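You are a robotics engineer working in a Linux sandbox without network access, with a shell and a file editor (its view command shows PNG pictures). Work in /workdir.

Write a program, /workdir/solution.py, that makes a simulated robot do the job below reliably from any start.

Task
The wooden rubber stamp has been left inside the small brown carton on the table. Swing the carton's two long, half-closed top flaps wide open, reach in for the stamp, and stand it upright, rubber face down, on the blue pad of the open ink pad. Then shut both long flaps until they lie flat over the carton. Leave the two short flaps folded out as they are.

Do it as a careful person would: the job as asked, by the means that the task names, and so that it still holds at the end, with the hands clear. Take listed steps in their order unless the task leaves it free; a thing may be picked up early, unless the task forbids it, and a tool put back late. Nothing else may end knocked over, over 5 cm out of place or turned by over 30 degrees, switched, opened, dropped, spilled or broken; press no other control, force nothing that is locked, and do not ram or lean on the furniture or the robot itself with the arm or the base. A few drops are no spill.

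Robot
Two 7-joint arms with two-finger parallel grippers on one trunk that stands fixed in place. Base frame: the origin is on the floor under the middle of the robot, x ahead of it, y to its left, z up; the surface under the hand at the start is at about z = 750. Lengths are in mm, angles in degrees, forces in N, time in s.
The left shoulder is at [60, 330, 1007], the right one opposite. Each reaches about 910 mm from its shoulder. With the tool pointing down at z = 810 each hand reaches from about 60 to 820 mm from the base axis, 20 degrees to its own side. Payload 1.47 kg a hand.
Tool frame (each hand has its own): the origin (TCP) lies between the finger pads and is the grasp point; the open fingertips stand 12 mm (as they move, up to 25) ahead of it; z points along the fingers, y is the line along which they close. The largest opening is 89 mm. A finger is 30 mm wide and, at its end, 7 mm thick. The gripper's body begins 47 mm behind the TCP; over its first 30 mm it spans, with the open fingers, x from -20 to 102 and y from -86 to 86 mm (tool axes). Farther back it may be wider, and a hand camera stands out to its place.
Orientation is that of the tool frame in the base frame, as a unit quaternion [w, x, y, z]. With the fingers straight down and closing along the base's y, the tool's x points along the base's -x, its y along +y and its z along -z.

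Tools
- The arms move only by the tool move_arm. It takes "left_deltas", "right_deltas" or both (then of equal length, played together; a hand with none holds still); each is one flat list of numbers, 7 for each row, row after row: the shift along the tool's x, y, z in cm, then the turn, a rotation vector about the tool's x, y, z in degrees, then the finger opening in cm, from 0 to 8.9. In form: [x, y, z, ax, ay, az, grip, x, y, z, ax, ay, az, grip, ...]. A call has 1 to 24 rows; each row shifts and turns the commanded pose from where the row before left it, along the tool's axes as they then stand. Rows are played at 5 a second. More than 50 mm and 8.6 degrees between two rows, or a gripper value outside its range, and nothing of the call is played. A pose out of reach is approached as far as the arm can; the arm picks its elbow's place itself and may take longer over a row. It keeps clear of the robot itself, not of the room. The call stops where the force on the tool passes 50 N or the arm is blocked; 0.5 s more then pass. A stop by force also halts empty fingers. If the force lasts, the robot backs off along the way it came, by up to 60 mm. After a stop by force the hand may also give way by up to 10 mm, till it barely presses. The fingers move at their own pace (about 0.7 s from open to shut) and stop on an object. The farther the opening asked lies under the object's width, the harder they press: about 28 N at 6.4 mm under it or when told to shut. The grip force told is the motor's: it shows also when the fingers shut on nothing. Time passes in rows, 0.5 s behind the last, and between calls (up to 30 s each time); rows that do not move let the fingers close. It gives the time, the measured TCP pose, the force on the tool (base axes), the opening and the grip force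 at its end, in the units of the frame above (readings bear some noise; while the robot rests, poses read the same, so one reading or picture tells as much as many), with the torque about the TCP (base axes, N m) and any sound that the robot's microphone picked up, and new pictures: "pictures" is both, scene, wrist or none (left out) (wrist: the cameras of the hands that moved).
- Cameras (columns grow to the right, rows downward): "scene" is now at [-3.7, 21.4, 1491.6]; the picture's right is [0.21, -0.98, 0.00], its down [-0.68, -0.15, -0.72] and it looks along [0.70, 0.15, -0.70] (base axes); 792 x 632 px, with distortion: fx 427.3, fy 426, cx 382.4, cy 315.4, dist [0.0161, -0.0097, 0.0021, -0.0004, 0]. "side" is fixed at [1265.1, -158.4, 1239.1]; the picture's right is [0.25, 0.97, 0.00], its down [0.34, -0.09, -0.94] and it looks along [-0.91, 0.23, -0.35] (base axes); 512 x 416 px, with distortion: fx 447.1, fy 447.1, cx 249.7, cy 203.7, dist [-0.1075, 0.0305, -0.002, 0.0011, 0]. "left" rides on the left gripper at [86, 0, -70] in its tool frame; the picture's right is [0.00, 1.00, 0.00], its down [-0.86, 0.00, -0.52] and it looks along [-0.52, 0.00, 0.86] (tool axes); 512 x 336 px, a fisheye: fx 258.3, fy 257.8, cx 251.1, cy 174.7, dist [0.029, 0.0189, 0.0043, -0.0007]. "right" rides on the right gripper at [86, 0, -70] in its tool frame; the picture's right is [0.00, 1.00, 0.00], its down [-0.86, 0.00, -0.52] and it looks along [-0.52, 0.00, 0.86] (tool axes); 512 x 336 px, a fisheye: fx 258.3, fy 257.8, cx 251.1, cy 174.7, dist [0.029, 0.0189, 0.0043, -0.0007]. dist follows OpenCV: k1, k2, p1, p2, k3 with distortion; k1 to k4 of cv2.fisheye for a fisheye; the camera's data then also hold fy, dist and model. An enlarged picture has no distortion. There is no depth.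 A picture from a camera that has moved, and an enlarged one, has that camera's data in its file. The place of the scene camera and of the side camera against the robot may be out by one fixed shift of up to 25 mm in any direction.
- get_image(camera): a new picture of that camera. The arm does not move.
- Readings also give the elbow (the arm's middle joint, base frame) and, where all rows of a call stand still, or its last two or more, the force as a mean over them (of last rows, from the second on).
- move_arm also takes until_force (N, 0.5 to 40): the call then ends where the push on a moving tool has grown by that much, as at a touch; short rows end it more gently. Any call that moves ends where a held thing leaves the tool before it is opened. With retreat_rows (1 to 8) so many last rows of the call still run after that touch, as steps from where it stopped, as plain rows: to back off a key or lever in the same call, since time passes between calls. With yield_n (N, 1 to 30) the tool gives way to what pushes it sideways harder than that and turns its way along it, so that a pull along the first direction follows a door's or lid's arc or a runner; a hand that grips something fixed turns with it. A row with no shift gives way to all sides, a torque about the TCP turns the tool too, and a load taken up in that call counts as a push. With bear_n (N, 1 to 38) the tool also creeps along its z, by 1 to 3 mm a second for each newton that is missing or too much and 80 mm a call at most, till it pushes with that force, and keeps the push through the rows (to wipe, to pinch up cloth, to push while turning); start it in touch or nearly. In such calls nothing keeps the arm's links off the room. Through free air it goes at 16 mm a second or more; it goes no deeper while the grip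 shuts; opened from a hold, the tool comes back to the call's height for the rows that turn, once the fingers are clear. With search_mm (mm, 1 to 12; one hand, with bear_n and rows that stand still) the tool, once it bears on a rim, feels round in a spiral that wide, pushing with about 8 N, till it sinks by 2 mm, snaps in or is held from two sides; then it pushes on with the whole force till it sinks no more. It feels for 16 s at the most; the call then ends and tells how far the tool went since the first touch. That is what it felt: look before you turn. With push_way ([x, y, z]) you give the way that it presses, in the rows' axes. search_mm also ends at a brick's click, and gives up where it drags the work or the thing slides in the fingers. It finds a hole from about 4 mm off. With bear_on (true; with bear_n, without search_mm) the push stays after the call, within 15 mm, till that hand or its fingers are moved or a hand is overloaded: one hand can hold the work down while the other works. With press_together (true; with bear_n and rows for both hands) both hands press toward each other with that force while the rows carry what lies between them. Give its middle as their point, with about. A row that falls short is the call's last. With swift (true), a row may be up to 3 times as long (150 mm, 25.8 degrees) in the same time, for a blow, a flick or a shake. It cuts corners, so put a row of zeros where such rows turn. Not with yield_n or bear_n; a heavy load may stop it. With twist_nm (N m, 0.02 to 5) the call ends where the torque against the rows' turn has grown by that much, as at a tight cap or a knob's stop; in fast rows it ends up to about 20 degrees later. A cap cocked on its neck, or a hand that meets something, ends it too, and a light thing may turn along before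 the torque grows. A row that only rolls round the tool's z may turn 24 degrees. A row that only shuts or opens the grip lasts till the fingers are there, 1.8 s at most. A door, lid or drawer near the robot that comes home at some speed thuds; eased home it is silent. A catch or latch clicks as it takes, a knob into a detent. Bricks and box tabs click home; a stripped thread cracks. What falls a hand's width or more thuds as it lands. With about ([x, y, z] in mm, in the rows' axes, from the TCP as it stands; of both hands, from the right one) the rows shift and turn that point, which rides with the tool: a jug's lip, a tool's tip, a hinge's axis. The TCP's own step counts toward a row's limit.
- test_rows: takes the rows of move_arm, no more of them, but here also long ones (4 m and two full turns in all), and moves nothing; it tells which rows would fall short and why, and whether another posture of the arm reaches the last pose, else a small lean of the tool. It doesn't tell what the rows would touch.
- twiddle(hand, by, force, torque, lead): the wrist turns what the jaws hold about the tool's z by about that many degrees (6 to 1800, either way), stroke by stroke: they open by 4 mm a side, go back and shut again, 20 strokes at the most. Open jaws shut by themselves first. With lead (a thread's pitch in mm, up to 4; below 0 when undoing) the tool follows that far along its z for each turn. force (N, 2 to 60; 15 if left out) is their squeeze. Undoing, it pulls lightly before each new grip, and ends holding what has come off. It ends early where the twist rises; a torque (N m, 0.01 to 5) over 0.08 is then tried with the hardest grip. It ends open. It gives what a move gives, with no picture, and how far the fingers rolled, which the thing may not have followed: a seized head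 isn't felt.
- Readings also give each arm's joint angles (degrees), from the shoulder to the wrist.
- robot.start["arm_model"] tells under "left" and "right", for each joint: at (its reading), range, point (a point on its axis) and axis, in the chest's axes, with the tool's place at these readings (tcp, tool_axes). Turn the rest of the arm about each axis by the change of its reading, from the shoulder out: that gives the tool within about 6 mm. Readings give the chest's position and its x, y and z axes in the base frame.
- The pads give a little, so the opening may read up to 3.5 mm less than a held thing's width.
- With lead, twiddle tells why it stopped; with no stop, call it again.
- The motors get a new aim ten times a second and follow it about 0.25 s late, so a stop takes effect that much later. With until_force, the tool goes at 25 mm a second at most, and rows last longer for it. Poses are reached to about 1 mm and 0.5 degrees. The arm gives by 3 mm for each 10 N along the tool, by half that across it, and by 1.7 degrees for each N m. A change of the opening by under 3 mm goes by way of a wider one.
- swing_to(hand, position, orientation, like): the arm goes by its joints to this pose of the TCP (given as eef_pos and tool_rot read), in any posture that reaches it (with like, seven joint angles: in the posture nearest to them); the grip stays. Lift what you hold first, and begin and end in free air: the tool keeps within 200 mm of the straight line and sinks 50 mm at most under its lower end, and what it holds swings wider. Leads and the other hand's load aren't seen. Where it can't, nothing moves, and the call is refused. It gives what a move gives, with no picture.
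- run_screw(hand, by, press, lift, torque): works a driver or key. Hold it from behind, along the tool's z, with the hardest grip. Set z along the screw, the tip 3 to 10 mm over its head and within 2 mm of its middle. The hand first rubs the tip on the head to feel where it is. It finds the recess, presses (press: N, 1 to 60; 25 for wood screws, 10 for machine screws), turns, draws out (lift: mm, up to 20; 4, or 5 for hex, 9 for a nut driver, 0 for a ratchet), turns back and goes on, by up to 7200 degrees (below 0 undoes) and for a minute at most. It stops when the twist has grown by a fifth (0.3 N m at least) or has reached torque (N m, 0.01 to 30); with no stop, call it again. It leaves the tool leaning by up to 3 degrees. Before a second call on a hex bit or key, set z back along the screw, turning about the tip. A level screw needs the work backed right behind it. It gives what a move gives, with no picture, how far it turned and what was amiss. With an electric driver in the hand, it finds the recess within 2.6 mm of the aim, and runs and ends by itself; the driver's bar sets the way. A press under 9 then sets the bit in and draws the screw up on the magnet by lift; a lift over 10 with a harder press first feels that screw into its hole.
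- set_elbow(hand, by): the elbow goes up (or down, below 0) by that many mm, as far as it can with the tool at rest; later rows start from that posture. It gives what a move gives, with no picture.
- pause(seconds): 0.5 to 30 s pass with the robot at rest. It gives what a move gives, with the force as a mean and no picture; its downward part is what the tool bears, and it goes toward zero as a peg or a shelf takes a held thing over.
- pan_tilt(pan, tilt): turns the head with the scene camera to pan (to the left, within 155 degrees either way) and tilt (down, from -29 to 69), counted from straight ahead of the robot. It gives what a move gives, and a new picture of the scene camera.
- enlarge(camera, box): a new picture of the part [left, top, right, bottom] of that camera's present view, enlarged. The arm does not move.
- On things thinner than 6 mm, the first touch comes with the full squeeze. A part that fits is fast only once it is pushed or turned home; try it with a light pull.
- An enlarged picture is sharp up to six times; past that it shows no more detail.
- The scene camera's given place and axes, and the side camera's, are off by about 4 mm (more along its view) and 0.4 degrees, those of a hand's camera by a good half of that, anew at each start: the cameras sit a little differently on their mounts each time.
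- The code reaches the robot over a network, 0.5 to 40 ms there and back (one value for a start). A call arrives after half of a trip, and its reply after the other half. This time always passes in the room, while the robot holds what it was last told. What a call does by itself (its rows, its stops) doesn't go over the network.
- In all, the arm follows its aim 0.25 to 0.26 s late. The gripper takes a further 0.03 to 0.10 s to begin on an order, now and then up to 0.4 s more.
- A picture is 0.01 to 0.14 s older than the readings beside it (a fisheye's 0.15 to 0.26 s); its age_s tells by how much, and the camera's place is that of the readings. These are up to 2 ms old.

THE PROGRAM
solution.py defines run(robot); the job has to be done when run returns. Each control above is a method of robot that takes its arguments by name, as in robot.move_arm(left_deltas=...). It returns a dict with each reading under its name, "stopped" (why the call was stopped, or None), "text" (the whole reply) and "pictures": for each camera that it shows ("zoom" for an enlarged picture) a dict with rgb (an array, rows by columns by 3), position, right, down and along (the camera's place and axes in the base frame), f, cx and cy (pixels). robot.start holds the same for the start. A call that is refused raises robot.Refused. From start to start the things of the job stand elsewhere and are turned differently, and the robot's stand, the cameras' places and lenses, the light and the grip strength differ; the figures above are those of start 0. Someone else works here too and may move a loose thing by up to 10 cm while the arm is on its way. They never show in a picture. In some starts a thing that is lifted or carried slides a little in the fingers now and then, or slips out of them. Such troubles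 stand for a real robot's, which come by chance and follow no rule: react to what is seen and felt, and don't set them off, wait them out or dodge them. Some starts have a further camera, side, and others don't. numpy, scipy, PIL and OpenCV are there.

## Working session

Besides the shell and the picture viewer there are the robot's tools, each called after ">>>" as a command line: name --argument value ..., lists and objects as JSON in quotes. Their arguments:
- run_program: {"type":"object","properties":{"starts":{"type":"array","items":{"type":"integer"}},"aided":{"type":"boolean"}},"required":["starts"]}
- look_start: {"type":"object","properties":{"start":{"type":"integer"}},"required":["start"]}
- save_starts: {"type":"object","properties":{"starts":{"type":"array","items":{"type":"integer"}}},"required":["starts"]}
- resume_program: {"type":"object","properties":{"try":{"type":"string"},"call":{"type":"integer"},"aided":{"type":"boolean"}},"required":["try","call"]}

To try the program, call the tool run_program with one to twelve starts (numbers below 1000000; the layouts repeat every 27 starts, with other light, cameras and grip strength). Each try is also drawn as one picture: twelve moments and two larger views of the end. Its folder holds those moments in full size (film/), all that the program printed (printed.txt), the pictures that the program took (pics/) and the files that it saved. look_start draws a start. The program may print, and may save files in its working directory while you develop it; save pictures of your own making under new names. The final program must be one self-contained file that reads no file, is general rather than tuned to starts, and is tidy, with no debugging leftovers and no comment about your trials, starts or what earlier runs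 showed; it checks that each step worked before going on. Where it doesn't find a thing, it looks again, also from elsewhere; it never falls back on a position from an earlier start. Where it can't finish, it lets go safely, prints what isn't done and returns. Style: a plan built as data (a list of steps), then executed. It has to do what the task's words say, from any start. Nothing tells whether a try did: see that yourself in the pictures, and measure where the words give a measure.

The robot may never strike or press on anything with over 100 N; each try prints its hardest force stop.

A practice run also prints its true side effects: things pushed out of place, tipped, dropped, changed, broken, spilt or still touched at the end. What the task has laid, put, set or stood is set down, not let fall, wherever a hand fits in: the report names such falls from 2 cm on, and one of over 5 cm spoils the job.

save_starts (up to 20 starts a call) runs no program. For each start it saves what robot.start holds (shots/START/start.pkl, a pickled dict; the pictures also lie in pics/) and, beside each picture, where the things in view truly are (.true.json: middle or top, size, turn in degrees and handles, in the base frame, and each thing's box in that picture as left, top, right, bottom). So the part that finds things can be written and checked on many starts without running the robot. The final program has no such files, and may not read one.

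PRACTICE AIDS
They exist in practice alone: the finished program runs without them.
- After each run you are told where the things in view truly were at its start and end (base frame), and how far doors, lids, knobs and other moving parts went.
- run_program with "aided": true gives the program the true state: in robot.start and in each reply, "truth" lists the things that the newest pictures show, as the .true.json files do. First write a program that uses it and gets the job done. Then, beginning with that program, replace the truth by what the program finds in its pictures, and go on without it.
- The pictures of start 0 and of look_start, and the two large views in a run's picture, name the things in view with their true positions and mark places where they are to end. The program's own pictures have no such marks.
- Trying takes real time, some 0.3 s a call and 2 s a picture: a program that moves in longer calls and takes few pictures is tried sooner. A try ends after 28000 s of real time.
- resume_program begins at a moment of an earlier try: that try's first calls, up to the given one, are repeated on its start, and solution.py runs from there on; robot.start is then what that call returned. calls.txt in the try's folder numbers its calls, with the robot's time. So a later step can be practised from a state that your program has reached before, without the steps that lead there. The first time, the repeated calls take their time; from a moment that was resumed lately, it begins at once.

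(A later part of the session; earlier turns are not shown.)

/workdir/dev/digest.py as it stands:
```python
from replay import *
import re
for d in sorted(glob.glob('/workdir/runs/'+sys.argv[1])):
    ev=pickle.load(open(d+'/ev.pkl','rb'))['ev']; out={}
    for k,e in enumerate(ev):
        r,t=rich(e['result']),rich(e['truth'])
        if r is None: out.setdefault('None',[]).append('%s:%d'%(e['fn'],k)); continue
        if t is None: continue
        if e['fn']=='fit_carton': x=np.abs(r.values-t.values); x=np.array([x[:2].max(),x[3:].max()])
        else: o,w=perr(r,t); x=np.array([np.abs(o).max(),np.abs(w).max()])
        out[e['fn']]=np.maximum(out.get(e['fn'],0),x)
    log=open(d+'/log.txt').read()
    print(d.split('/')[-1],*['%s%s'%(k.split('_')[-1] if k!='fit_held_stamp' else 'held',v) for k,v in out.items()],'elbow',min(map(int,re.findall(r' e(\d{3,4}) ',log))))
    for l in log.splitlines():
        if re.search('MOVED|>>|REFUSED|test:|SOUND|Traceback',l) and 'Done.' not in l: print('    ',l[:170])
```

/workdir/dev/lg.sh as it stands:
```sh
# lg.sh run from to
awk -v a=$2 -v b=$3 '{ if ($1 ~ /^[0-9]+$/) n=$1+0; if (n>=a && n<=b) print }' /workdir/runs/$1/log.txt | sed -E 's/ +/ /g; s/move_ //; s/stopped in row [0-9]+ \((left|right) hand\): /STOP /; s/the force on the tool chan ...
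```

```bash
cd /workdir; python3 dev/digest.py '026*'; bash dev/lg.sh 026_start21 69 100 200; bash dev/lg.sh 026_start30 69 100 200
```

```text
026_start21 carton[5.2 4.2] pad[6.3 1.5] stamp[2.7 0.5] stamp[2.2 0.5] held[2.9 3. ] elbow 1141
026_start30 carton[6.4 3. ] pad[2.7 0. ] stamp[3.6 0.9] stamp[1.6 1.4] held[4.9 1.4] elbow 1144
026_start36 carton[2.  2.9] pad[2.3 1.8] stamp[2.5 0.8] stamp[3.2 5. ] held[2.6 1.7] elbow 1118
026_start42 carton[3.4 3.9] pad[3.7 2. ] stamp[2.1 1. ] stamp[1.3 0.6] held[2.7 1.7] elbow 1173
026_start43 carton[3.4 2. ] pad[2.  1.5] stamp[1.2 0.6] stamp[3.1 1. ] held[2.6 1.4] elbow 1136
026_start48 carton[3.1 3.9] pad[1.  0.5] stamp[1.3 0.5] stamp[1.4 0.8] held[1.9 1.6] elbow 1143
 69 109s l [652 -39 816] h-89 t14 w31.2 F0.2 J [ 8 54 31 71 -14 53 -55] e1141 knob[-0.3 0.5 5.9] ax[ 26. -6. -96.] tilt 2
 70 112s l [652 -36 965] h-90 t15 w31.2 F0.8 J [ 10 47 33 58 -11 72 -55] e1174 knob[ 0. -0.5 5.4] ax[ 26. -5. -96.] tilt 3
 72 115s l [673 277 919] h-85 t15 w31.2 F1.3 J [-25 34 33 86 -3 63 -81] e1225 knob[ 0.2 -0.1 5.5] ax[ 26. -5. -96.] tilt 3
 73 120s l [678 217 852] h-85 t15 w31.2 F1.6 J [-19 39 32 89 -6 53 -76] e1204 knob[0.4 0.4 5.4] ax[ 27. -5. -96.] tilt 3
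 fit_held_stamp 11 err [ 2.9 -1.1 0.8] [ 3. 1. -1.] 1.1s
 fit_pad 12 err [ 1.2 -0.8 0. ] [0. 0. 0.2] 0.3s
 75 125s l [683 170 839] h-84 t16 w31.2 F0.6 J [-14 42 31 87 -6 50 -72] e1194 knob[-0.3 0.1 5.2] ax[ 24. -6. -97.] tilt 3
 76 126s l [683 170 826] h-84 t16 w31.2 F0.8 J [-14 43 31 88 -6 49 -71] e1187 STOP force
 77 128s l [683 170 826] h-84 t16 w52.6 F0.6 J [-14 43 31 88 -6 49 -71] e1187 knob[-0.1 2. 6.2] ax[ 28. -0. -96.] tilt 0
 78 130s l [673 277 919] h-85 t15 w52.6 F0.5 J [-25 33 33 86 -2 63 -82] e1229 
 80 134s l [652 183 980] h-30 t30 w52.6 F0.7 J [-17 10 30 116 10 26 -26] e1290 
 81 135s l [652 183 980] h-30 t30 w88.8 F1.0 J [-17 10 30 116 10 26 -26] e1290 
 find_stamp 13 err [1.3 2.7 0. ] [0. 0. 0.] q0.37 3.9s
 fit_pad 14 err [0.9 6.3 0. ] [0. 0. 1.5] 0.3s
== shut both long flaps
 84 141s l [ 553 114 1096] h-2 t32 w88.8 F0.7 J [-13 -14 35 121 8 38 22] e1301 
 86 143s r [ 554 -199 1096] h2 t32 w88.9 F0.5 J [ 7 -17 6 126 6 38 14] e1303 
 fit_carton 15 err (([2.8, 0. , 0.2, 3.4, 4.2]), ([650. , -40. , 0. , 166.6, 165.8])) 1.6s
 89 148s l [ 553 114 1096] h-2 t32 w0.2 F0.8 J [-13 -14 35 121 8 38 22] e1301 
 91 152s l [622 208 911] h-74 t54 w0.2 F0.6 J [ -6 21 2 112 68 60 -123] e1262 
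 92 153s r [ 554 -199 1096] h2 t32 w0.0 F1.0 J [ 7 -17 6 126 6 38 14] e1301 
 94 157s r [ 624 -288 911] h74 t54 w0.0 F0.9 J [ 10 26 -28 107 71 76 -128] e1251 
 fit_carton 16 err (([5.2, 1.6, 0.2, 3.4, 4.2]), ([650. , -40. , 0. , 166.6, 165.8])) 1.3s
 97 162s l [637 151 871] h-74 t55 w0.2 F0.6 J [ -2 27 6 110 74 51 -126] e1245 
 98 169s l [637 47 970] h-74 t54 w0.2 F0.9 J [ 6 20 10 105 68 46 -107] e1264 
 99 170s l [ 623 102 1010] h-74 t54 w0.2 F1.2 J [ 2 12 7 109 65 54 -106] e1282 
 69 131s l [650 -39 817] h-89 t15 w31.1 F0.6 J [ 8 54 32 72 -15 52 -55] e1144 knob[ 0.6 -0.5 7. ] ax[ 27. -0. -96.] tilt 1
 70 134s l [653 -36 966] h-89 t14 w31.1 F0.9 J [ 11 48 33 56 -12 74 -55] e1171 knob[ 0.3 -0.3 6.8] ax[ 30. -4. -95.] tilt 1
 72 137s l [707 282 917] h-74 t15 w30.9 F1.5 J [-22 38 31 80 -4 62 -71] e1209 knob[-0.2 0.4 5.8] ax[ 28. -5. -96.] tilt 4
 73 143s l [727 230 856] h-74 t15 w30.9 F0.3 J [-15 46 28 76 -7 56 -67] e1174 knob[-0.2 -0.3 6.1] ax[ 23. -7. -97.] tilt 4
 fit_held_stamp 11 err [-0.1 -0.3 4.9] [-0.4 1.2 1.4] 1.6s
 fit_pad 12 err [ 0.8 -1.6 0. ] [0. 0. 0.] 0.3s
 75 147s l [736 180 837] h-70 t15 w30.9 F1.4 J [ -9 47 26 78 -10 48 -60] e1170 knob[-0.2 -0.4 6.3] ax[ 26. -7. -96.] tilt 0
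 76 149s l [736 183 826] h-70 t15 w30.9 F0.3 J [ -9 48 26 78 -10 47 -60] e1166 STOP force
 77 150s l [736 183 826] h-70 t15 w52.2 F0.7 J [ -9 48 26 78 -10 47 -60] e1166 knob[ 0.4 -0.2 6.1] ax[ 26. -7. -96.] tilt 0
 78 153s l [710 285 921] h-74 t15 w52.2 F1.3 J [-22 38 30 78 -4 63 -72] e1207 
 80 156s l [704 200 980] h-30 t30 w52.2 F1.2 J [-14 19 26 104 6 30 -26] e1267 
 81 157s l [704 200 980] h-30 t30 w88.8 F0.6 J [-14 20 26 104 6 30 -26] e1268 
 find_stamp 13 err [1.5 2.9 0. ] [0. 0. 0.7] q0.30 3.5s
 84 162s l [707 203 980] h-29 t30 w88.8 F1.4 J [-14 20 26 103 5 30 -26] e1262 
 find_stamp 14 err [1.3 2.3 0. ] [ 0. 0. -0.] q0.38 3.3s
 fit_pad 15 err [2.4 0.7 0. ] [0. 0. 0.] 0.3s
== shut both long flaps
 87 168s l [ 554 115 1096] h-2 t32 w88.8 F0.7 J [ -7 -13 29 121 5 38 24] e1304 
 89 170s r [ 555 -196 1096] h2 t33 w88.7 F0.4 J [ 8 -17 6 126 5 38 14] e1301 
 fit_carton 16 err (([ 3.1, 0.6, -0.1, 2.6, -0.7]), ([650. , -40. , 0. , 167.4, 167.7])) 1.5s
 92 175s l [ 554 115 1096] h-2 t32 w0.0 F0.9 J [ -7 -13 29 121 5 38 24] e1301 
 94 178s l [625 208 910] h-75 t54 w0.0 F0.6 J [ -2 21 -3 112 69 60 -124] e1263 
 95 180s r [ 555 -196 1096] h2 t32 w0.0 F0.4 J [ 8 -17 6 126 5 38 14] e1301 
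 97 183s r [ 623 -288 917] h75 t54 w0.0 F0.8 J [ 11 25 -29 108 71 76 -128] e1252 
 fit_carton 17 err (([ 1.5, 1.4, 0.4, 2.6, -0.7]), ([650. , -40. , 0. , 167.4, 167.7])) 1.3s
 100 188s l [639 151 869] h-75 t55 w0.0 F0.9 J [ 2 28 1 109 74 54 -126] e1242 
```

>>> run_program --starts '[1080,1081,1082,1084,1085,1086,1087,1088]' --aided true

```text
start 1080: the program ran to its end; ended at 269 s after 159 calls; force stops 0; side effects: none; picture: runs/027_start1080/film.png
truly, at the start (base frame, mm): small carton front flap middle [650.0, -149.0, 911.0], turned to 42.0 degrees (shut 0.0, open 170.0); small carton back flap middle [650.0, -31.0, 911.0], turned to 42.0 degrees (shut 0.0, open 170.0); rubber stamp middle [650.0, -90.0, 790.0], turned -90.0 degrees; ink pad top [663.0, 356.0, 764.0], turned 11.0 degrees; small carton left flap middle [485.0, -90.0, 880.0], turned to 170.0 degrees (shut 0.0, open 170.0); wire nippers middle [420.0, 235.0, 754.0], turned -94.0 degrees; top blue notebook cover middle [456.0, 463.0, 912.0], turned to -0.0 degrees (shut 0.0, open 178.0); blue nipper grip middle [454.0, 230.0, 754.0], turned to 22.0 degrees (shut 22.0, open 0.0); notebook middle [456.0, 461.0, 909.0], turned -86.0 degrees; notebook middle [453.0, 457.0, 903.0], turned -87.0 degrees; notebook middle [448.0, 455.0, 896.0], turned -86.0 degrees; notebook middle [451.0, 450.0, 890.0], turned -86.0 degrees; notebook middle [451.0, 448.0, 883.0], turned -85.0 degrees; notebook middle [452.0, 445.0, 877.0], turned -85.0 degrees; notebook middle [453.0, 444.0, 870.0], turned -86.0 degrees; notebook middle [451.0, 440.0, 864.0], turned -86.0 degrees
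truly, at the end (base frame, mm): small carton front flap middle [648.0, -135.0, 882.0], turned to -0.0 degrees (shut 0.0, open 170.0); small carton back flap middle [649.0, -43.0, 882.0], turned to -0.0 degrees (shut 0.0, open 170.0); rubber stamp middle [662.0, 355.0, 800.0], turned -168.0 degrees; ink pad top [663.0, 356.0, 764.0], turned 11.0 degrees; notebook middle [724.0, 573.0, 948.0], turned -93.0 degrees; top purple notebook cover middle [724.0, 575.0, 951.0], turned to -0.0 degrees (shut 0.0, open 178.0); notebook middle [725.0, 574.0, 935.0], turned -91.0 degrees; notebook middle [724.0, 583.0, 942.0], turned 87.0 degrees; notebook middle [727.0, 573.0, 922.0], turned -93.0 degrees; notebook middle [723.0, 570.0, 909.0], turned -91.0 degrees; notebook middle [725.0, 583.0, 928.0], turned 88.0 degrees; notebook middle [722.0, 583.0, 915.0], turned 88.0 degrees; notebook middle [725.0, 570.0, 896.0], turned -90.0 degrees; notebook middle [723.0, 582.0, 902.0], turned 90.0 degrees; notebook middle [725.0, 568.0, 883.0], turned -92.0 degrees; small carton left flap middle [483.0, -88.0, 880.0], turned to 170.0 degrees (shut 0.0, open 170.0)
truly, parts that move: small carton front flap turns from 0 (shut) to 170 (open) degrees: 42 at the start, -0 to 166.5 on the way, -0 at the end; small carton back flap turns from 0 (shut) to 170 (open) degrees: 42 at the start, -0 to 166.7 on the way, -0 at the end; small carton left flap turns from 0 (shut) to 170 (open) degrees: 170 at the start, 170 to 170 on the way, 170 at the end; top blue notebook cover turns from 0 (shut) to 178 (open) degrees: -0 at the start, -0 to -0 on the way, -0 at the end; blue nipper grip turns from 22 (shut) to 0 (open) degrees: 22 at the start, 22 to 22 on the way, 22 at the end; small carton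 right flap turns from 0 (shut) to 170 (open) degrees: 170 at the start, 170 to 170 on the way, 170 at the end; red nipper grip turns from 22 (shut) to 0 (open) degrees: 22 at the start, 22 to 22 on the way, 22 at the end; top pink notebook cover turns from 0 (shut) to 178 (open) degrees: -0 at the start, -0 to -0 on the way, -0 at the end
Done.

start 1081: the program ran to its end; ended at 244 s after 148 calls; force stops 0; side effects: none; picture: runs/027_start1081/film.png
truly, at the start (base frame, mm): small carton front flap middle [600.0, -99.0, 911.0], turned to 42.0 degrees (shut 0.0, open 170.0); small carton back flap middle [600.0, 19.0, 911.0], turned to 42.0 degrees (shut 0.0, open 170.0); rubber stamp middle [600.0, -40.0, 790.0], turned -90.0 degrees; ink pad top [680.0, 250.0, 764.0], turned -118.0 degrees; small carton left flap middle [435.0, -40.0, 880.0], turned to 170.0 degrees (shut 0.0, open 170.0); wire nippers middle [370.0, 285.0, 754.0], turned -94.0 degrees; blue nipper grip middle [404.0, 280.0, 754.0], turned to 22.0 degrees (shut 22.0, open 0.0); small carton middle [600.0, -40.0, 815.0], turned 0.0 degrees; notebook middle [401.0, 500.0, 890.0], turned -86.0 degrees; notebook middle [403.0, 507.0, 903.0], turned -87.0 degrees; notebook middle [406.0, 511.0, 909.0], turned -86.0 degrees; notebook middle [398.0, 505.0, 896.0], turned -86.0 degrees; top blue notebook cover middle [406.0, 513.0, 912.0], turned to -0.0 degrees (shut 0.0, open 178.0); notebook middle [401.0, 498.0, 883.0], turned -85.0 degrees; notebook middle [402.0, 495.0, 877.0], turned -85.0 degrees
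truly, at the end (base frame, mm): small carton front flap middle [600.0, -86.0, 882.0], turned to -0.0 degrees (shut 0.0, open 170.0); small carton back flap middle [600.0, 6.0, 882.0], turned to -0.0 degrees (shut 0.0, open 170.0); rubber stamp middle [679.0, 248.0, 800.0], turned -116.0 degrees; ink pad top [680.0, 250.0, 764.0], turned -118.0 degrees; small carton left flap middle [435.0, -41.0, 880.0], turned to 170.0 degrees (shut 0.0, open 170.0); ink pad middle [712.0, 233.0, 758.0], turned -118.0 degrees; small carton middle [600.0, -40.0, 815.0], turned 0.0 degrees; small carton right flap middle [764.0, -40.0, 880.0], turned to 170.0 degrees (shut 0.0, open 170.0); duster middle [768.0, 403.0, 754.0]; wire nippers middle [657.0, -305.0, 754.0], turned 180.0 degrees; notebook middle [406.0, 511.0, 909.0], turned -86.0 degrees; blue nipper grip middle [404.0, 280.0, 754.0], turned to 22.0 degrees (shut 22.0, open 0.0); top blue notebook cover middle [406.0, 513.0, 912.0], turned to -0.0 degrees (shut 0.0, open 178.0); notebook middle [403.0, 507.0, 903.0], turned -87.0 degrees; notebook middle [401.0, 500.0, 890.0], turned -86.0 degrees; notebook middle [402.0, 495.0, 877.0], turned -85.0 degrees
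truly, parts that move: small carton front flap turns from 0 (shut) to 170 (open) degrees: 42 at the start, -0 to 166.7 on the way, -0 at the end; small carton back flap turns from 0 (shut) to 170 (open) degrees: 42 at the start, -0 to 165.9 on the way, -0 at the end; small carton left flap turns from 0 (shut) to 170 (open) degrees: 170 at the start, 170 to 170 on the way, 170 at the end; blue nipper grip turns from 22 (shut) to 0 (open) degrees: 22 at the start, 22 to 22 on the way, 22 at the end; top blue notebook cover turns from 0 (shut) to 178 (open) degrees: -0 at the start, -0 to -0 on the way, -0 at the end; small carton right flap turns from 0 (shut) to 170 (open) degrees: 170 at the start, 170 to 170 on the way, 170 at the end; red nipper grip turns from 22 (shut) to 0 (open) degrees: 22 at the start, 22 to 22 on the way, 22 at the end; top pink notebook cover turns from 0 (shut) to 178 (open) degrees: -0 at the start, -0 to -0 on the way, -0 at the end
Done.

start 1082: the program ran to its end; ended at 256 s after 154 calls; force stops 0; side effects: none; picture: runs/027_start1082/film.png
truly, at the start (base frame, mm): small carton front flap middle [600.0, -149.0, 911.0], turned to 42.0 degrees (shut 0.0, open 170.0); small carton back flap middle [600.0, -31.0, 911.0], turned to 42.0 degrees (shut 0.0, open 170.0); rubber stamp middle [600.0, -90.0, 790.0], turned -90.0 degrees; ink pad top [511.0, 247.0, 764.0], turned -117.0 degrees; small carton left flap middle [435.0, -90.0, 880.0], turned to 170.0 degrees (shut 0.0, open 170.0); small carton middle [600.0, -90.0, 815.0], turned 0.0 degrees; wire nippers middle [370.0, 235.0, 754.0], turned -94.0 degrees; blue nipper grip middle [404.0, 230.0, 754.0], turned to 22.0 degrees (shut 22.0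, open 0.0); ink pad middle [543.0, 231.0, 758.0], turned -117.0 degrees; wire offcut middle [338.0, 295.0, 754.0], turned -80.0 degrees; wire nippers middle [657.0, -355.0, 754.0], turned 180.0 degrees; top blue notebook cover middle [406.0, 463.0, 912.0], turned to -0.0 degrees (shut 0.0, open 178.0); notebook middle [406.0, 461.0, 909.0], turned -86.0 degrees; notebook middle [403.0, 457.0, 903.0], turned -87.0 degrees; notebook middle [401.0, 450.0, 890.0], turned -86.0 degrees; notebook middle [398.0, 455.0, 896.0], turned -86.0 degrees
truly, at the end (base frame, mm): small carton front flap middle [599.0, -136.0, 882.0], turned to -0.0 degrees (shut 0.0, open 170.0); small carton back flap middle [599.0, -44.0, 882.0], turned to -0.0 degrees (shut 0.0, open 170.0); rubber stamp middle [510.0, 246.0, 800.0], turned -116.0 degrees; ink pad top [511.0, 247.0, 764.0], turned -117.0 degrees; top blue notebook cover middle [406.0, 463.0, 912.0], turned to -0.0 degrees (shut 0.0, open 178.0); notebook middle [406.0, 461.0, 909.0], turned -86.0 degrees; notebook middle [403.0, 457.0, 903.0], turned -87.0 degrees; notebook middle [401.0, 450.0, 890.0], turned -86.0 degrees; notebook middle [398.0, 455.0, 896.0], turned -86.0 degrees; notebook middle [401.0, 448.0, 883.0], turned -85.0 degrees; small carton left flap middle [434.0, -89.0, 880.0], turned to 170.0 degrees (shut 0.0, open 170.0); notebook middle [402.0, 445.0, 877.0], turned -85.0 degrees; notebook middle [403.0, 444.0, 870.0], turned -86.0 degrees; notebook middle [401.0, 440.0, 864.0], turned -86.0 degrees; notebook middle [403.0, 439.0, 857.0], turned -85.0 degrees; notebook middle [400.0, 434.0, 851.0], turned -85.0 degrees
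truly, parts that move: small carton front flap turns from 0 (shut) to 170 (open) degrees: 42 at the start, -0 to 165.7 on the way, -0 at the end; small carton back flap turns from 0 (shut) to 170 (open) degrees: 42 at the start, -0 to 166.4 on the way, -0 at the end; small carton left flap turns from 0 (shut) to 170 (open) degrees: 170 at the start, 170 to 170 on the way, 170 at the end; blue nipper grip turns from 22 (shut) to 0 (open) degrees: 22 at the start, 22 to 22 on the way, 22 at the end; top blue notebook cover turns from 0 (shut) to 178 (open) degrees: -0 at the start, -0 to -0 on the way, -0 at the end; small carton right flap turns from 0 (shut) to 170 (open) degrees: 170 at the start, 170 to 170 on the way, 170 at the end; red nipper grip turns from 22 (shut) to 0 (open) degrees: 22 at the start, 22 to 22 on the way, 22 at the end; top pink notebook cover turns from 0 (shut) to 178 (open) degrees: -0 at the start, -0 to -0 on the way, -0 at the end
Done.

start 1084: the program ran to its end; ended at 250 s after 148 calls; force stops 0; side effects: none; picture: runs/027_start1084/film.png
truly, at the start (base frame, mm): small carton front flap middle [650.0, -149.0, 911.0], turned to 42.0 degrees (shut 0.0, open 170.0); small carton back flap middle [650.0, -31.0, 911.0], turned to 42.0 degrees (shut 0.0, open 170.0); rubber stamp middle [650.0, -90.0, 790.0], turned -90.0 degrees; ink pad top [623.0, 218.0, 764.0], turned -82.0 degrees; small carton left flap middle [485.0, -90.0, 880.0], turned to 170.0 degrees (shut 0.0, open 170.0); top blue notebook cover middle [456.0, 463.0, 912.0], turned to -0.0 degrees (shut 0.0, open 178.0); notebook middle [456.0, 461.0, 909.0], turned -86.0 degrees; notebook middle [453.0, 457.0, 903.0], turned -87.0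 degrees; wire nippers middle [420.0, 235.0, 754.0], turned -94.0 degrees; notebook middle [448.0, 455.0, 896.0], turned -86.0 degrees; notebook middle [451.0, 450.0, 890.0], turned -86.0 degrees; notebook middle [451.0, 448.0, 883.0], turned -85.0 degrees; blue nipper grip middle [454.0, 230.0, 754.0], turned to 22.0 degrees (shut 22.0, open 0.0); notebook middle [452.0, 445.0, 877.0], turned -85.0 degrees; notebook middle [453.0, 444.0, 870.0], turned -86.0 degrees; notebook middle [451.0, 440.0, 864.0], turned -86.0 degrees
truly, at the end (base frame, mm): small carton front flap middle [650.0, -136.0, 882.0], turned to -0.0 degrees (shut 0.0, open 170.0); small carton back flap middle [650.0, -44.0, 882.0], turned to -0.0 degrees (shut 0.0, open 170.0); rubber stamp middle [623.0, 214.0, 800.0], turned -83.0 degrees; ink pad top [624.0, 218.0, 764.0], turned -82.0 degrees; small carton left flap middle [486.0, -89.0, 880.0], turned to 170.0 degrees (shut 0.0, open 170.0); ink pad middle [659.0, 223.0, 758.0], turned -82.0 degrees; notebook middle [456.0, 461.0, 909.0], turned -86.0 degrees; top blue notebook cover middle [456.0, 463.0, 912.0], turned to -0.0 degrees (shut 0.0, open 178.0); notebook middle [453.0, 457.0, 903.0], turned -87.0 degrees; notebook middle [451.0, 450.0, 890.0], turned -86.0 degrees; notebook middle [448.0, 455.0, 896.0], turned -86.0 degrees; notebook middle [451.0, 448.0, 883.0], turned -85.0 degrees; notebook middle [452.0, 445.0, 877.0], turned -85.0 degrees; notebook middle [453.0, 444.0, 870.0], turned -86.0 degrees; notebook middle [451.0, 440.0, 864.0], turned -86.0 degrees; blue nipper grip middle [454.0, 230.0, 754.0], turned to 22.0 degrees (shut 22.0, open 0.0)
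truly, parts that move: small carton front flap turns from 0 (shut) to 170 (open) degrees: 42 at the start, -0 to 166 on the way, -0 at the end; small carton back flap turns from 0 (shut) to 170 (open) degrees: 42 at the start, -0 to 165.5 on the way, -0 at the end; small carton left flap turns from 0 (shut) to 170 (open) degrees: 170 at the start, 170 to 170 on the way, 170 at the end; top blue notebook cover turns from 0 (shut) to 178 (open) degrees: -0 at the start, -0 to -0 on the way, -0 at the end; blue nipper grip turns from 22 (shut) to 0 (open) degrees: 22 at the start, 22 to 22 on the way, 22 at the end; small carton right flap turns from 0 (shut) to 170 (open) degrees: 170 at the start, 170 to 170 on the way, 170 at the end; red nipper grip turns from 22 (shut) to 0 (open) degrees: 22 at the start, 22 to 22 on the way, 22 at the end; top pink notebook cover turns from 0 (shut) to 178 (open) degrees: -0 at the start, -0 to -0 on the way, -0 at the end
Done.

start 1085: the program ran to its end; ended at 257 s after 154 calls; force stops 0; side effects: none; picture: runs/027_start1085/film.png
truly, at the start (base frame, mm): small carton front flap middle [650.0, -99.0, 911.0], turned to 42.0 degrees (shut 0.0, open 170.0); small carton back flap middle [650.0, 19.0, 911.0], turned to 42.0 degrees (shut 0.0, open 170.0); rubber stamp middle [650.0, -40.0, 790.0], turned -90.0 degrees; ink pad top [612.0, 367.0, 764.0], turned -38.0 degrees; small carton left flap middle [485.0, -40.0, 880.0], turned to 170.0 degrees (shut 0.0, open 170.0); top blue notebook cover middle [456.0, 513.0, 912.0], turned to -0.0 degrees (shut 0.0, open 178.0); notebook middle [456.0, 511.0, 909.0], turned -86.0 degrees; notebook middle [453.0, 507.0, 903.0], turned -87.0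 degrees; notebook middle [448.0, 505.0, 896.0], turned -86.0 degrees; notebook middle [451.0, 500.0, 890.0], turned -86.0 degrees; wire nippers middle [420.0, 285.0, 754.0], turned -94.0 degrees; notebook middle [451.0, 498.0, 883.0], turned -85.0 degrees; blue nipper grip middle [454.0, 280.0, 754.0], turned to 22.0 degrees (shut 22.0, open 0.0); notebook middle [452.0, 495.0, 877.0], turned -85.0 degrees; notebook middle [453.0, 494.0, 870.0], turned -86.0 degrees; notebook middle [451.0, 490.0, 864.0], turned -86.0 degrees
truly, at the end (base frame, mm): small carton front flap middle [650.0, -86.0, 882.0], turned to -0.0 degrees (shut 0.0, open 170.0); small carton back flap middle [650.0, 6.0, 882.0], turned to -0.0 degrees (shut 0.0, open 170.0); rubber stamp middle [613.0, 361.0, 800.0], turned -35.0 degrees; ink pad top [612.0, 368.0, 764.0], turned -38.0 degrees; top blue notebook cover middle [456.0, 513.0, 912.0], turned to -0.0 degrees (shut 0.0, open 178.0); notebook middle [456.0, 511.0, 909.0], turned -86.0 degrees; notebook middle [453.0, 507.0, 903.0], turned -87.0 degrees; notebook middle [448.0, 505.0, 896.0], turned -86.0 degrees; notebook middle [451.0, 500.0, 890.0], turned -86.0 degrees; notebook middle [451.0, 498.0, 883.0], turned -85.0 degrees; notebook middle [452.0, 495.0, 877.0], turned -85.0 degrees; notebook middle [453.0, 494.0, 870.0], turned -86.0 degrees; notebook middle [451.0, 490.0, 864.0], turned -86.0 degrees; notebook middle [453.0, 489.0, 857.0], turned -85.0 degrees; notebook middle [450.0, 484.0, 851.0], turned -85.0 degrees; notebook middle [451.0, 484.0, 844.0], turned -86.0 degrees
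truly, parts that move: small carton front flap turns from 0 (shut) to 170 (open) degrees: 42 at the start, -0 to 166.4 on the way, -0 at the end; small carton back flap turns from 0 (shut) to 170 (open) degrees: 42 at the start, -0 to 166.6 on the way, -0 at the end; small carton left flap turns from 0 (shut) to 170 (open) degrees: 170 at the start, 170 to 170 on the way, 170 at the end; top blue notebook cover turns from 0 (shut) to 178 (open) degrees: -0 at the start, -0 to -0 on the way, -0 at the end; blue nipper grip turns from 22 (shut) to 0 (open) degrees: 22 at the start, 22 to 22 on the way, 22 at the end; small carton right flap turns from 0 (shut) to 170 (open) degrees: 170 at the start, 170 to 170 on the way, 170 at the end; red nipper grip turns from 22 (shut) to 0 (open) degrees: 22 at the start, 22 to 22 on the way, 22 at the end; top pink notebook cover turns from 0 (shut) to 178 (open) degrees: -0 at the start, -0 to -0 on the way, -0 at the end
Done.

start 1086: the program ran to its end; ended at 250 s after 151 calls; force stops 0; side effects: none; picture: runs/027_start1086/film.png
truly, at the start (base frame, mm): small carton front flap middle [650.0, -149.0, 911.0], turned to 42.0 degrees (shut 0.0, open 170.0); small carton back flap middle [650.0, -31.0, 911.0], turned to 42.0 degrees (shut 0.0, open 170.0); rubber stamp middle [650.0, -90.0, 790.0], turned -90.0 degrees; ink pad top [682.0, 198.0, 764.0], turned 1.0 degrees; small carton left flap middle [485.0, -90.0, 880.0], turned to 170.0 degrees (shut 0.0, open 170.0); wire nippers middle [420.0, 235.0, 754.0], turned -94.0 degrees; top blue notebook cover middle [456.0, 463.0, 912.0], turned to -0.0 degrees (shut 0.0, open 178.0); notebook middle [456.0, 461.0, 909.0], turned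 -86.0 degrees; notebook middle [453.0, 457.0, 903.0], turned -87.0 degrees; notebook middle [448.0, 455.0, 896.0], turned -86.0 degrees; notebook middle [451.0, 450.0, 890.0], turned -86.0 degrees; notebook middle [451.0, 448.0, 883.0], turned -85.0 degrees; blue nipper grip middle [454.0, 230.0, 754.0], turned to 22.0 degrees (shut 22.0, open 0.0); notebook middle [452.0, 445.0, 877.0], turned -85.0 degrees; notebook middle [453.0, 444.0, 870.0], turned -86.0 degrees; notebook middle [451.0, 440.0, 864.0], turned -86.0 degrees
truly, at the end (base frame, mm): small carton front flap middle [650.0, -136.0, 882.0], turned to -0.0 degrees (shut 0.0, open 170.0); small carton back flap middle [650.0, -44.0, 882.0], turned to -0.0 degrees (shut 0.0, open 170.0); rubber stamp middle [679.0, 196.0, 800.0], turned -177.0 degrees; ink pad top [682.0, 197.0, 764.0], turned 1.0 degrees; small carton left flap middle [485.0, -90.0, 880.0], turned to 170.0 degrees (shut 0.0, open 170.0); ink pad middle [681.0, 233.0, 758.0], turned 1.0 degrees; blue nipper grip middle [454.0, 230.0, 754.0], turned to 22.0 degrees (shut 22.0, open 0.0); notebook middle [456.0, 461.0, 909.0], turned -86.0 degrees; top blue notebook cover middle [456.0, 463.0, 912.0], turned to -0.0 degrees (shut 0.0, open 178.0); notebook middle [453.0, 457.0, 903.0], turned -87.0 degrees; small carton middle [650.0, -90.0, 815.0], turned 0.0 degrees; notebook middle [451.0, 450.0, 890.0], turned -86.0 degrees; notebook middle [451.0, 448.0, 883.0], turned -85.0 degrees; notebook middle [452.0, 445.0, 877.0], turned -85.0 degrees; notebook middle [448.0, 455.0, 896.0], turned -86.0 degrees; notebook middle [453.0, 444.0, 870.0], turned -86.0 degrees
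truly, parts that move: small carton front flap turns from 0 (shut) to 170 (open) degrees: 42 at the start, -0 to 165.6 on the way, -0 at the end; small carton back flap turns from 0 (shut) to 170 (open) degrees: 42 at the start, -0 to 166.4 on the way, -0 at the end; small carton left flap turns from 0 (shut) to 170 (open) degrees: 170 at the start, 170 to 170 on the way, 170 at the end; top blue notebook cover turns from 0 (shut) to 178 (open) degrees: -0 at the start, -0 to -0 on the way, -0 at the end; blue nipper grip turns from 22 (shut) to 0 (open) degrees: 22 at the start, 22 to 22 on the way, 22 at the end; small carton right flap turns from 0 (shut) to 170 (open) degrees: 170 at the start, 170 to 170 on the way, 170 at the end; red nipper grip turns from 22 (shut) to 0 (open) degrees: 22 at the start, 22 to 22 on the way, 22 at the end; top pink notebook cover turns from 0 (shut) to 178 (open) degrees: -0 at the start, -0 to -0 on the way, -0 at the end
Done.

start 1087: the program ran to its end; ended at 243 s after 148 calls; force stops 0; side effects: none; picture: runs/027_start1087/film.png
truly, at the start (base frame, mm): small carton front flap middle [650.0, -149.0, 911.0], turned to 42.0 degrees (shut 0.0, open 170.0); small carton back flap middle [650.0, -31.0, 911.0], turned to 42.0 degrees (shut 0.0, open 170.0); rubber stamp middle [650.0, -90.0, 790.0], turned -90.0 degrees; ink pad top [602.0, 154.0, 764.0], turned 73.0 degrees; small carton left flap middle [485.0, -90.0, 880.0], turned to 170.0 degrees (shut 0.0, open 170.0); wire nippers middle [420.0, 235.0, 754.0], turned -94.0 degrees; blue nipper grip middle [454.0, 230.0, 754.0], turned to 22.0 degrees (shut 22.0, open 0.0)
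truly, at the end (base frame, mm): small carton front flap middle [650.0, -134.0, 882.0], turned to -0.0 degrees (shut 0.0, open 170.0); small carton back flap middle [650.0, -42.0, 882.0], turned to -0.0 degrees (shut 0.0, open 170.0); rubber stamp middle [604.0, 152.0, 800.0], turned -116.0 degrees; ink pad top [602.0, 154.0, 764.0], turned 73.0 degrees; small carton left flap middle [486.0, -87.0, 880.0], turned to 170.0 degrees (shut 0.0, open 170.0); ink pad middle [568.0, 164.0, 758.0], turned 73.0 degrees; blue nipper grip middle [454.0, 230.0, 754.0], turned to 22.0 degrees (shut 22.0, open 0.0); wire nippers middle [420.0, 235.0, 754.0], turned -94.0 degrees; small carton middle [650.0, -88.0, 815.0], turned 0.0 degrees; notebook middle [456.0, 461.0, 909.0], turned -86.0 degrees; notebook middle [453.0, 457.0, 903.0], turned -87.0 degrees; top blue notebook cover middle [456.0, 463.0, 912.0], turned to -0.0 degrees (shut 0.0, open 178.0); notebook middle [451.0, 450.0, 890.0], turned -86.0 degrees; notebook middle [452.0, 445.0, 877.0], turned -85.0 degrees; notebook middle [451.0, 448.0, 883.0], turned -85.0 degrees; notebook middle [448.0, 455.0, 896.0], turned -86.0 degrees
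truly, parts that move: small carton front flap turns from 0 (shut) to 170 (open) degrees: 42 at the start, -0 to 165.3 on the way, -0 at the end; small carton back flap turns from 0 (shut) to 170 (open) degrees: 42 at the start, -0 to 166.3 on the way, -0 at the end; small carton left flap turns from 0 (shut) to 170 (open) degrees: 170 at the start, 170 to 170 on the way, 170 at the end; blue nipper grip turns from 22 (shut) to 0 (open) degrees: 22 at the start, 22 to 22 on the way, 22 at the end; top blue notebook cover turns from 0 (shut) to 178 (open) degrees: -0 at the start, -0 to -0 on the way, -0 at the end; small carton right flap turns from 0 (shut) to 170 (open) degrees: 170 at the start, 170 to 170 on the way, 170 at the end; red nipper grip turns from 22 (shut) to 0 (open) degrees: 22 at the start, 22 to 22 on the way, 22 at the end; top pink notebook cover turns from 0 (shut) to 178 (open) degrees: -0 at the start, -0 to -0 on the way, -0 at the end
Done.

start 1088: the program ran to its end; ended at 253 s after 151 calls; force stops 0; side effects: none; picture: runs/027_start1088/film.png
truly, at the start (base frame, mm): small carton front flap middle [650.0, -149.0, 911.0], turned to 42.0 degrees (shut 0.0, open 170.0); small carton back flap middle [650.0, -31.0, 911.0], turned to 42.0 degrees (shut 0.0, open 170.0); rubber stamp middle [650.0, -90.0, 790.0], turned -90.0 degrees; ink pad top [708.0, 381.0, 764.0], turned 90.0 degrees; small carton left flap middle [485.0, -90.0, 880.0], turned to 170.0 degrees (shut 0.0, open 170.0); wire nippers middle [420.0, 235.0, 754.0], turned -94.0 degrees; top blue notebook cover middle [456.0, 463.0, 912.0], turned to -0.0 degrees (shut 0.0, open 178.0); notebook middle [456.0, 461.0, 909.0], turned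 -86.0 degrees; notebook middle [453.0, 457.0, 903.0], turned -87.0 degrees; notebook middle [448.0, 455.0, 896.0], turned -86.0 degrees; notebook middle [451.0, 450.0, 890.0], turned -86.0 degrees; notebook middle [451.0, 448.0, 883.0], turned -85.0 degrees; blue nipper grip middle [454.0, 230.0, 754.0], turned to 22.0 degrees (shut 22.0, open 0.0); notebook middle [452.0, 445.0, 877.0], turned -85.0 degrees; notebook middle [453.0, 444.0, 870.0], turned -86.0 degrees; notebook middle [451.0, 440.0, 864.0], turned -86.0 degrees
truly, at the end (base frame, mm): small carton front flap middle [650.0, -136.0, 882.0], turned to -0.0 degrees (shut 0.0, open 170.0); small carton back flap middle [650.0, -44.0, 882.0], turned to -0.0 degrees (shut 0.0, open 170.0); rubber stamp middle [705.0, 383.0, 800.0], turned -86.0 degrees; ink pad top [708.0, 381.0, 764.0], turned 90.0 degrees; notebook middle [724.0, 573.0, 948.0], turned -93.0 degrees; top purple notebook cover middle [724.0, 575.0, 951.0], turned to -0.0 degrees (shut 0.0, open 178.0); notebook middle [725.0, 574.0, 935.0], turned -91.0 degrees; notebook middle [724.0, 583.0, 942.0], turned 87.0 degrees; notebook middle [727.0, 573.0, 922.0], turned -93.0 degrees; notebook middle [723.0, 570.0, 909.0], turned -91.0 degrees; notebook middle [725.0, 583.0, 928.0], turned 88.0 degrees; notebook middle [722.0, 583.0, 915.0], turned 88.0 degrees; notebook middle [725.0, 570.0, 896.0], turned -90.0 degrees; notebook middle [723.0, 582.0, 902.0], turned 90.0 degrees; notebook middle [725.0, 568.0, 883.0], turned -92.0 degrees; notebook middle [723.0, 581.0, 889.0], turned 88.0 degrees
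truly, parts that move: small carton front flap turns from 0 (shut) to 170 (open) degrees: 42 at the start, -0 to 166 on the way, -0 at the end; small carton back flap turns from 0 (shut) to 170 (open) degrees: 42 at the start, -0 to 166 on the way, -0 at the end; small carton left flap turns from 0 (shut) to 170 (open) degrees: 170 at the start, 170 to 170 on the way, 170 at the end; top blue notebook cover turns from 0 (shut) to 178 (open) degrees: -0 at the start, -0 to -0 on the way, -0 at the end; blue nipper grip turns from 22 (shut) to 0 (open) degrees: 22 at the start, 22 to 22 on the way, 22 at the end; small carton right flap turns from 0 (shut) to 170 (open) degrees: 170 at the start, 170 to 170 on the way, 170 at the end; red nipper grip turns from 22 (shut) to 0 (open) degrees: 22 at the start, 22 to 22 on the way, 22 at the end; top pink notebook cover turns from 0 (shut) to 178 (open) degrees: -0 at the start, -0 to -0 on the way, -0 at the end
Done.
```

```bash
cd /workdir; python3 dev/digest.py '027*'
```

```text
027_start1080 carton[4.9 5. ] pad[2.7 0.9] stamp[2.4 1.7] stamp[0.9 1.1] held[0.3 1.3] elbow 1172
027_start1081 carton[3.7 4. ] pad[2.1 2.3] stamp[1.8 0.6] stamp[2.4 0.4] held[2.8 1.9] elbow 1220
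027_start1082 carton[4.2 3.9] pad[2.6 0.2] stamp[1.1 1.1] stamp[0.5 0.7] held[1.6 1.1] elbow 1179
027_start1084 carton[4.3 3. ] pad[3.7 0.5] stamp[3.2 0.6] stamp[3.  0.5] held[3.4 1.3] elbow 1176
027_start1085 carton[7.4 3.6] pad[3.4 1.1] stamp[3.6 0.5] stamp[3.9 0.1] held[4.8 2.4] elbow 1192
027_start1086 carton[4.2 2.9] pad[2.4 0.3] stamp[1.7 0.9] stamp[2.  0.6] held[0.9 2.4] elbow 1172
027_start1087 carton[3.4 1.6] pad[1.6 0.7] stamp[0.3 0.4] stamp[0.6 0.7] held[0.9 0.9] elbow 1174
027_start1088 carton[4.6 3. ] pad[3.  2.5] stamp[1.4 0.7] stamp[1.3 0.7] held[2.2 4.4] elbow 1175
```

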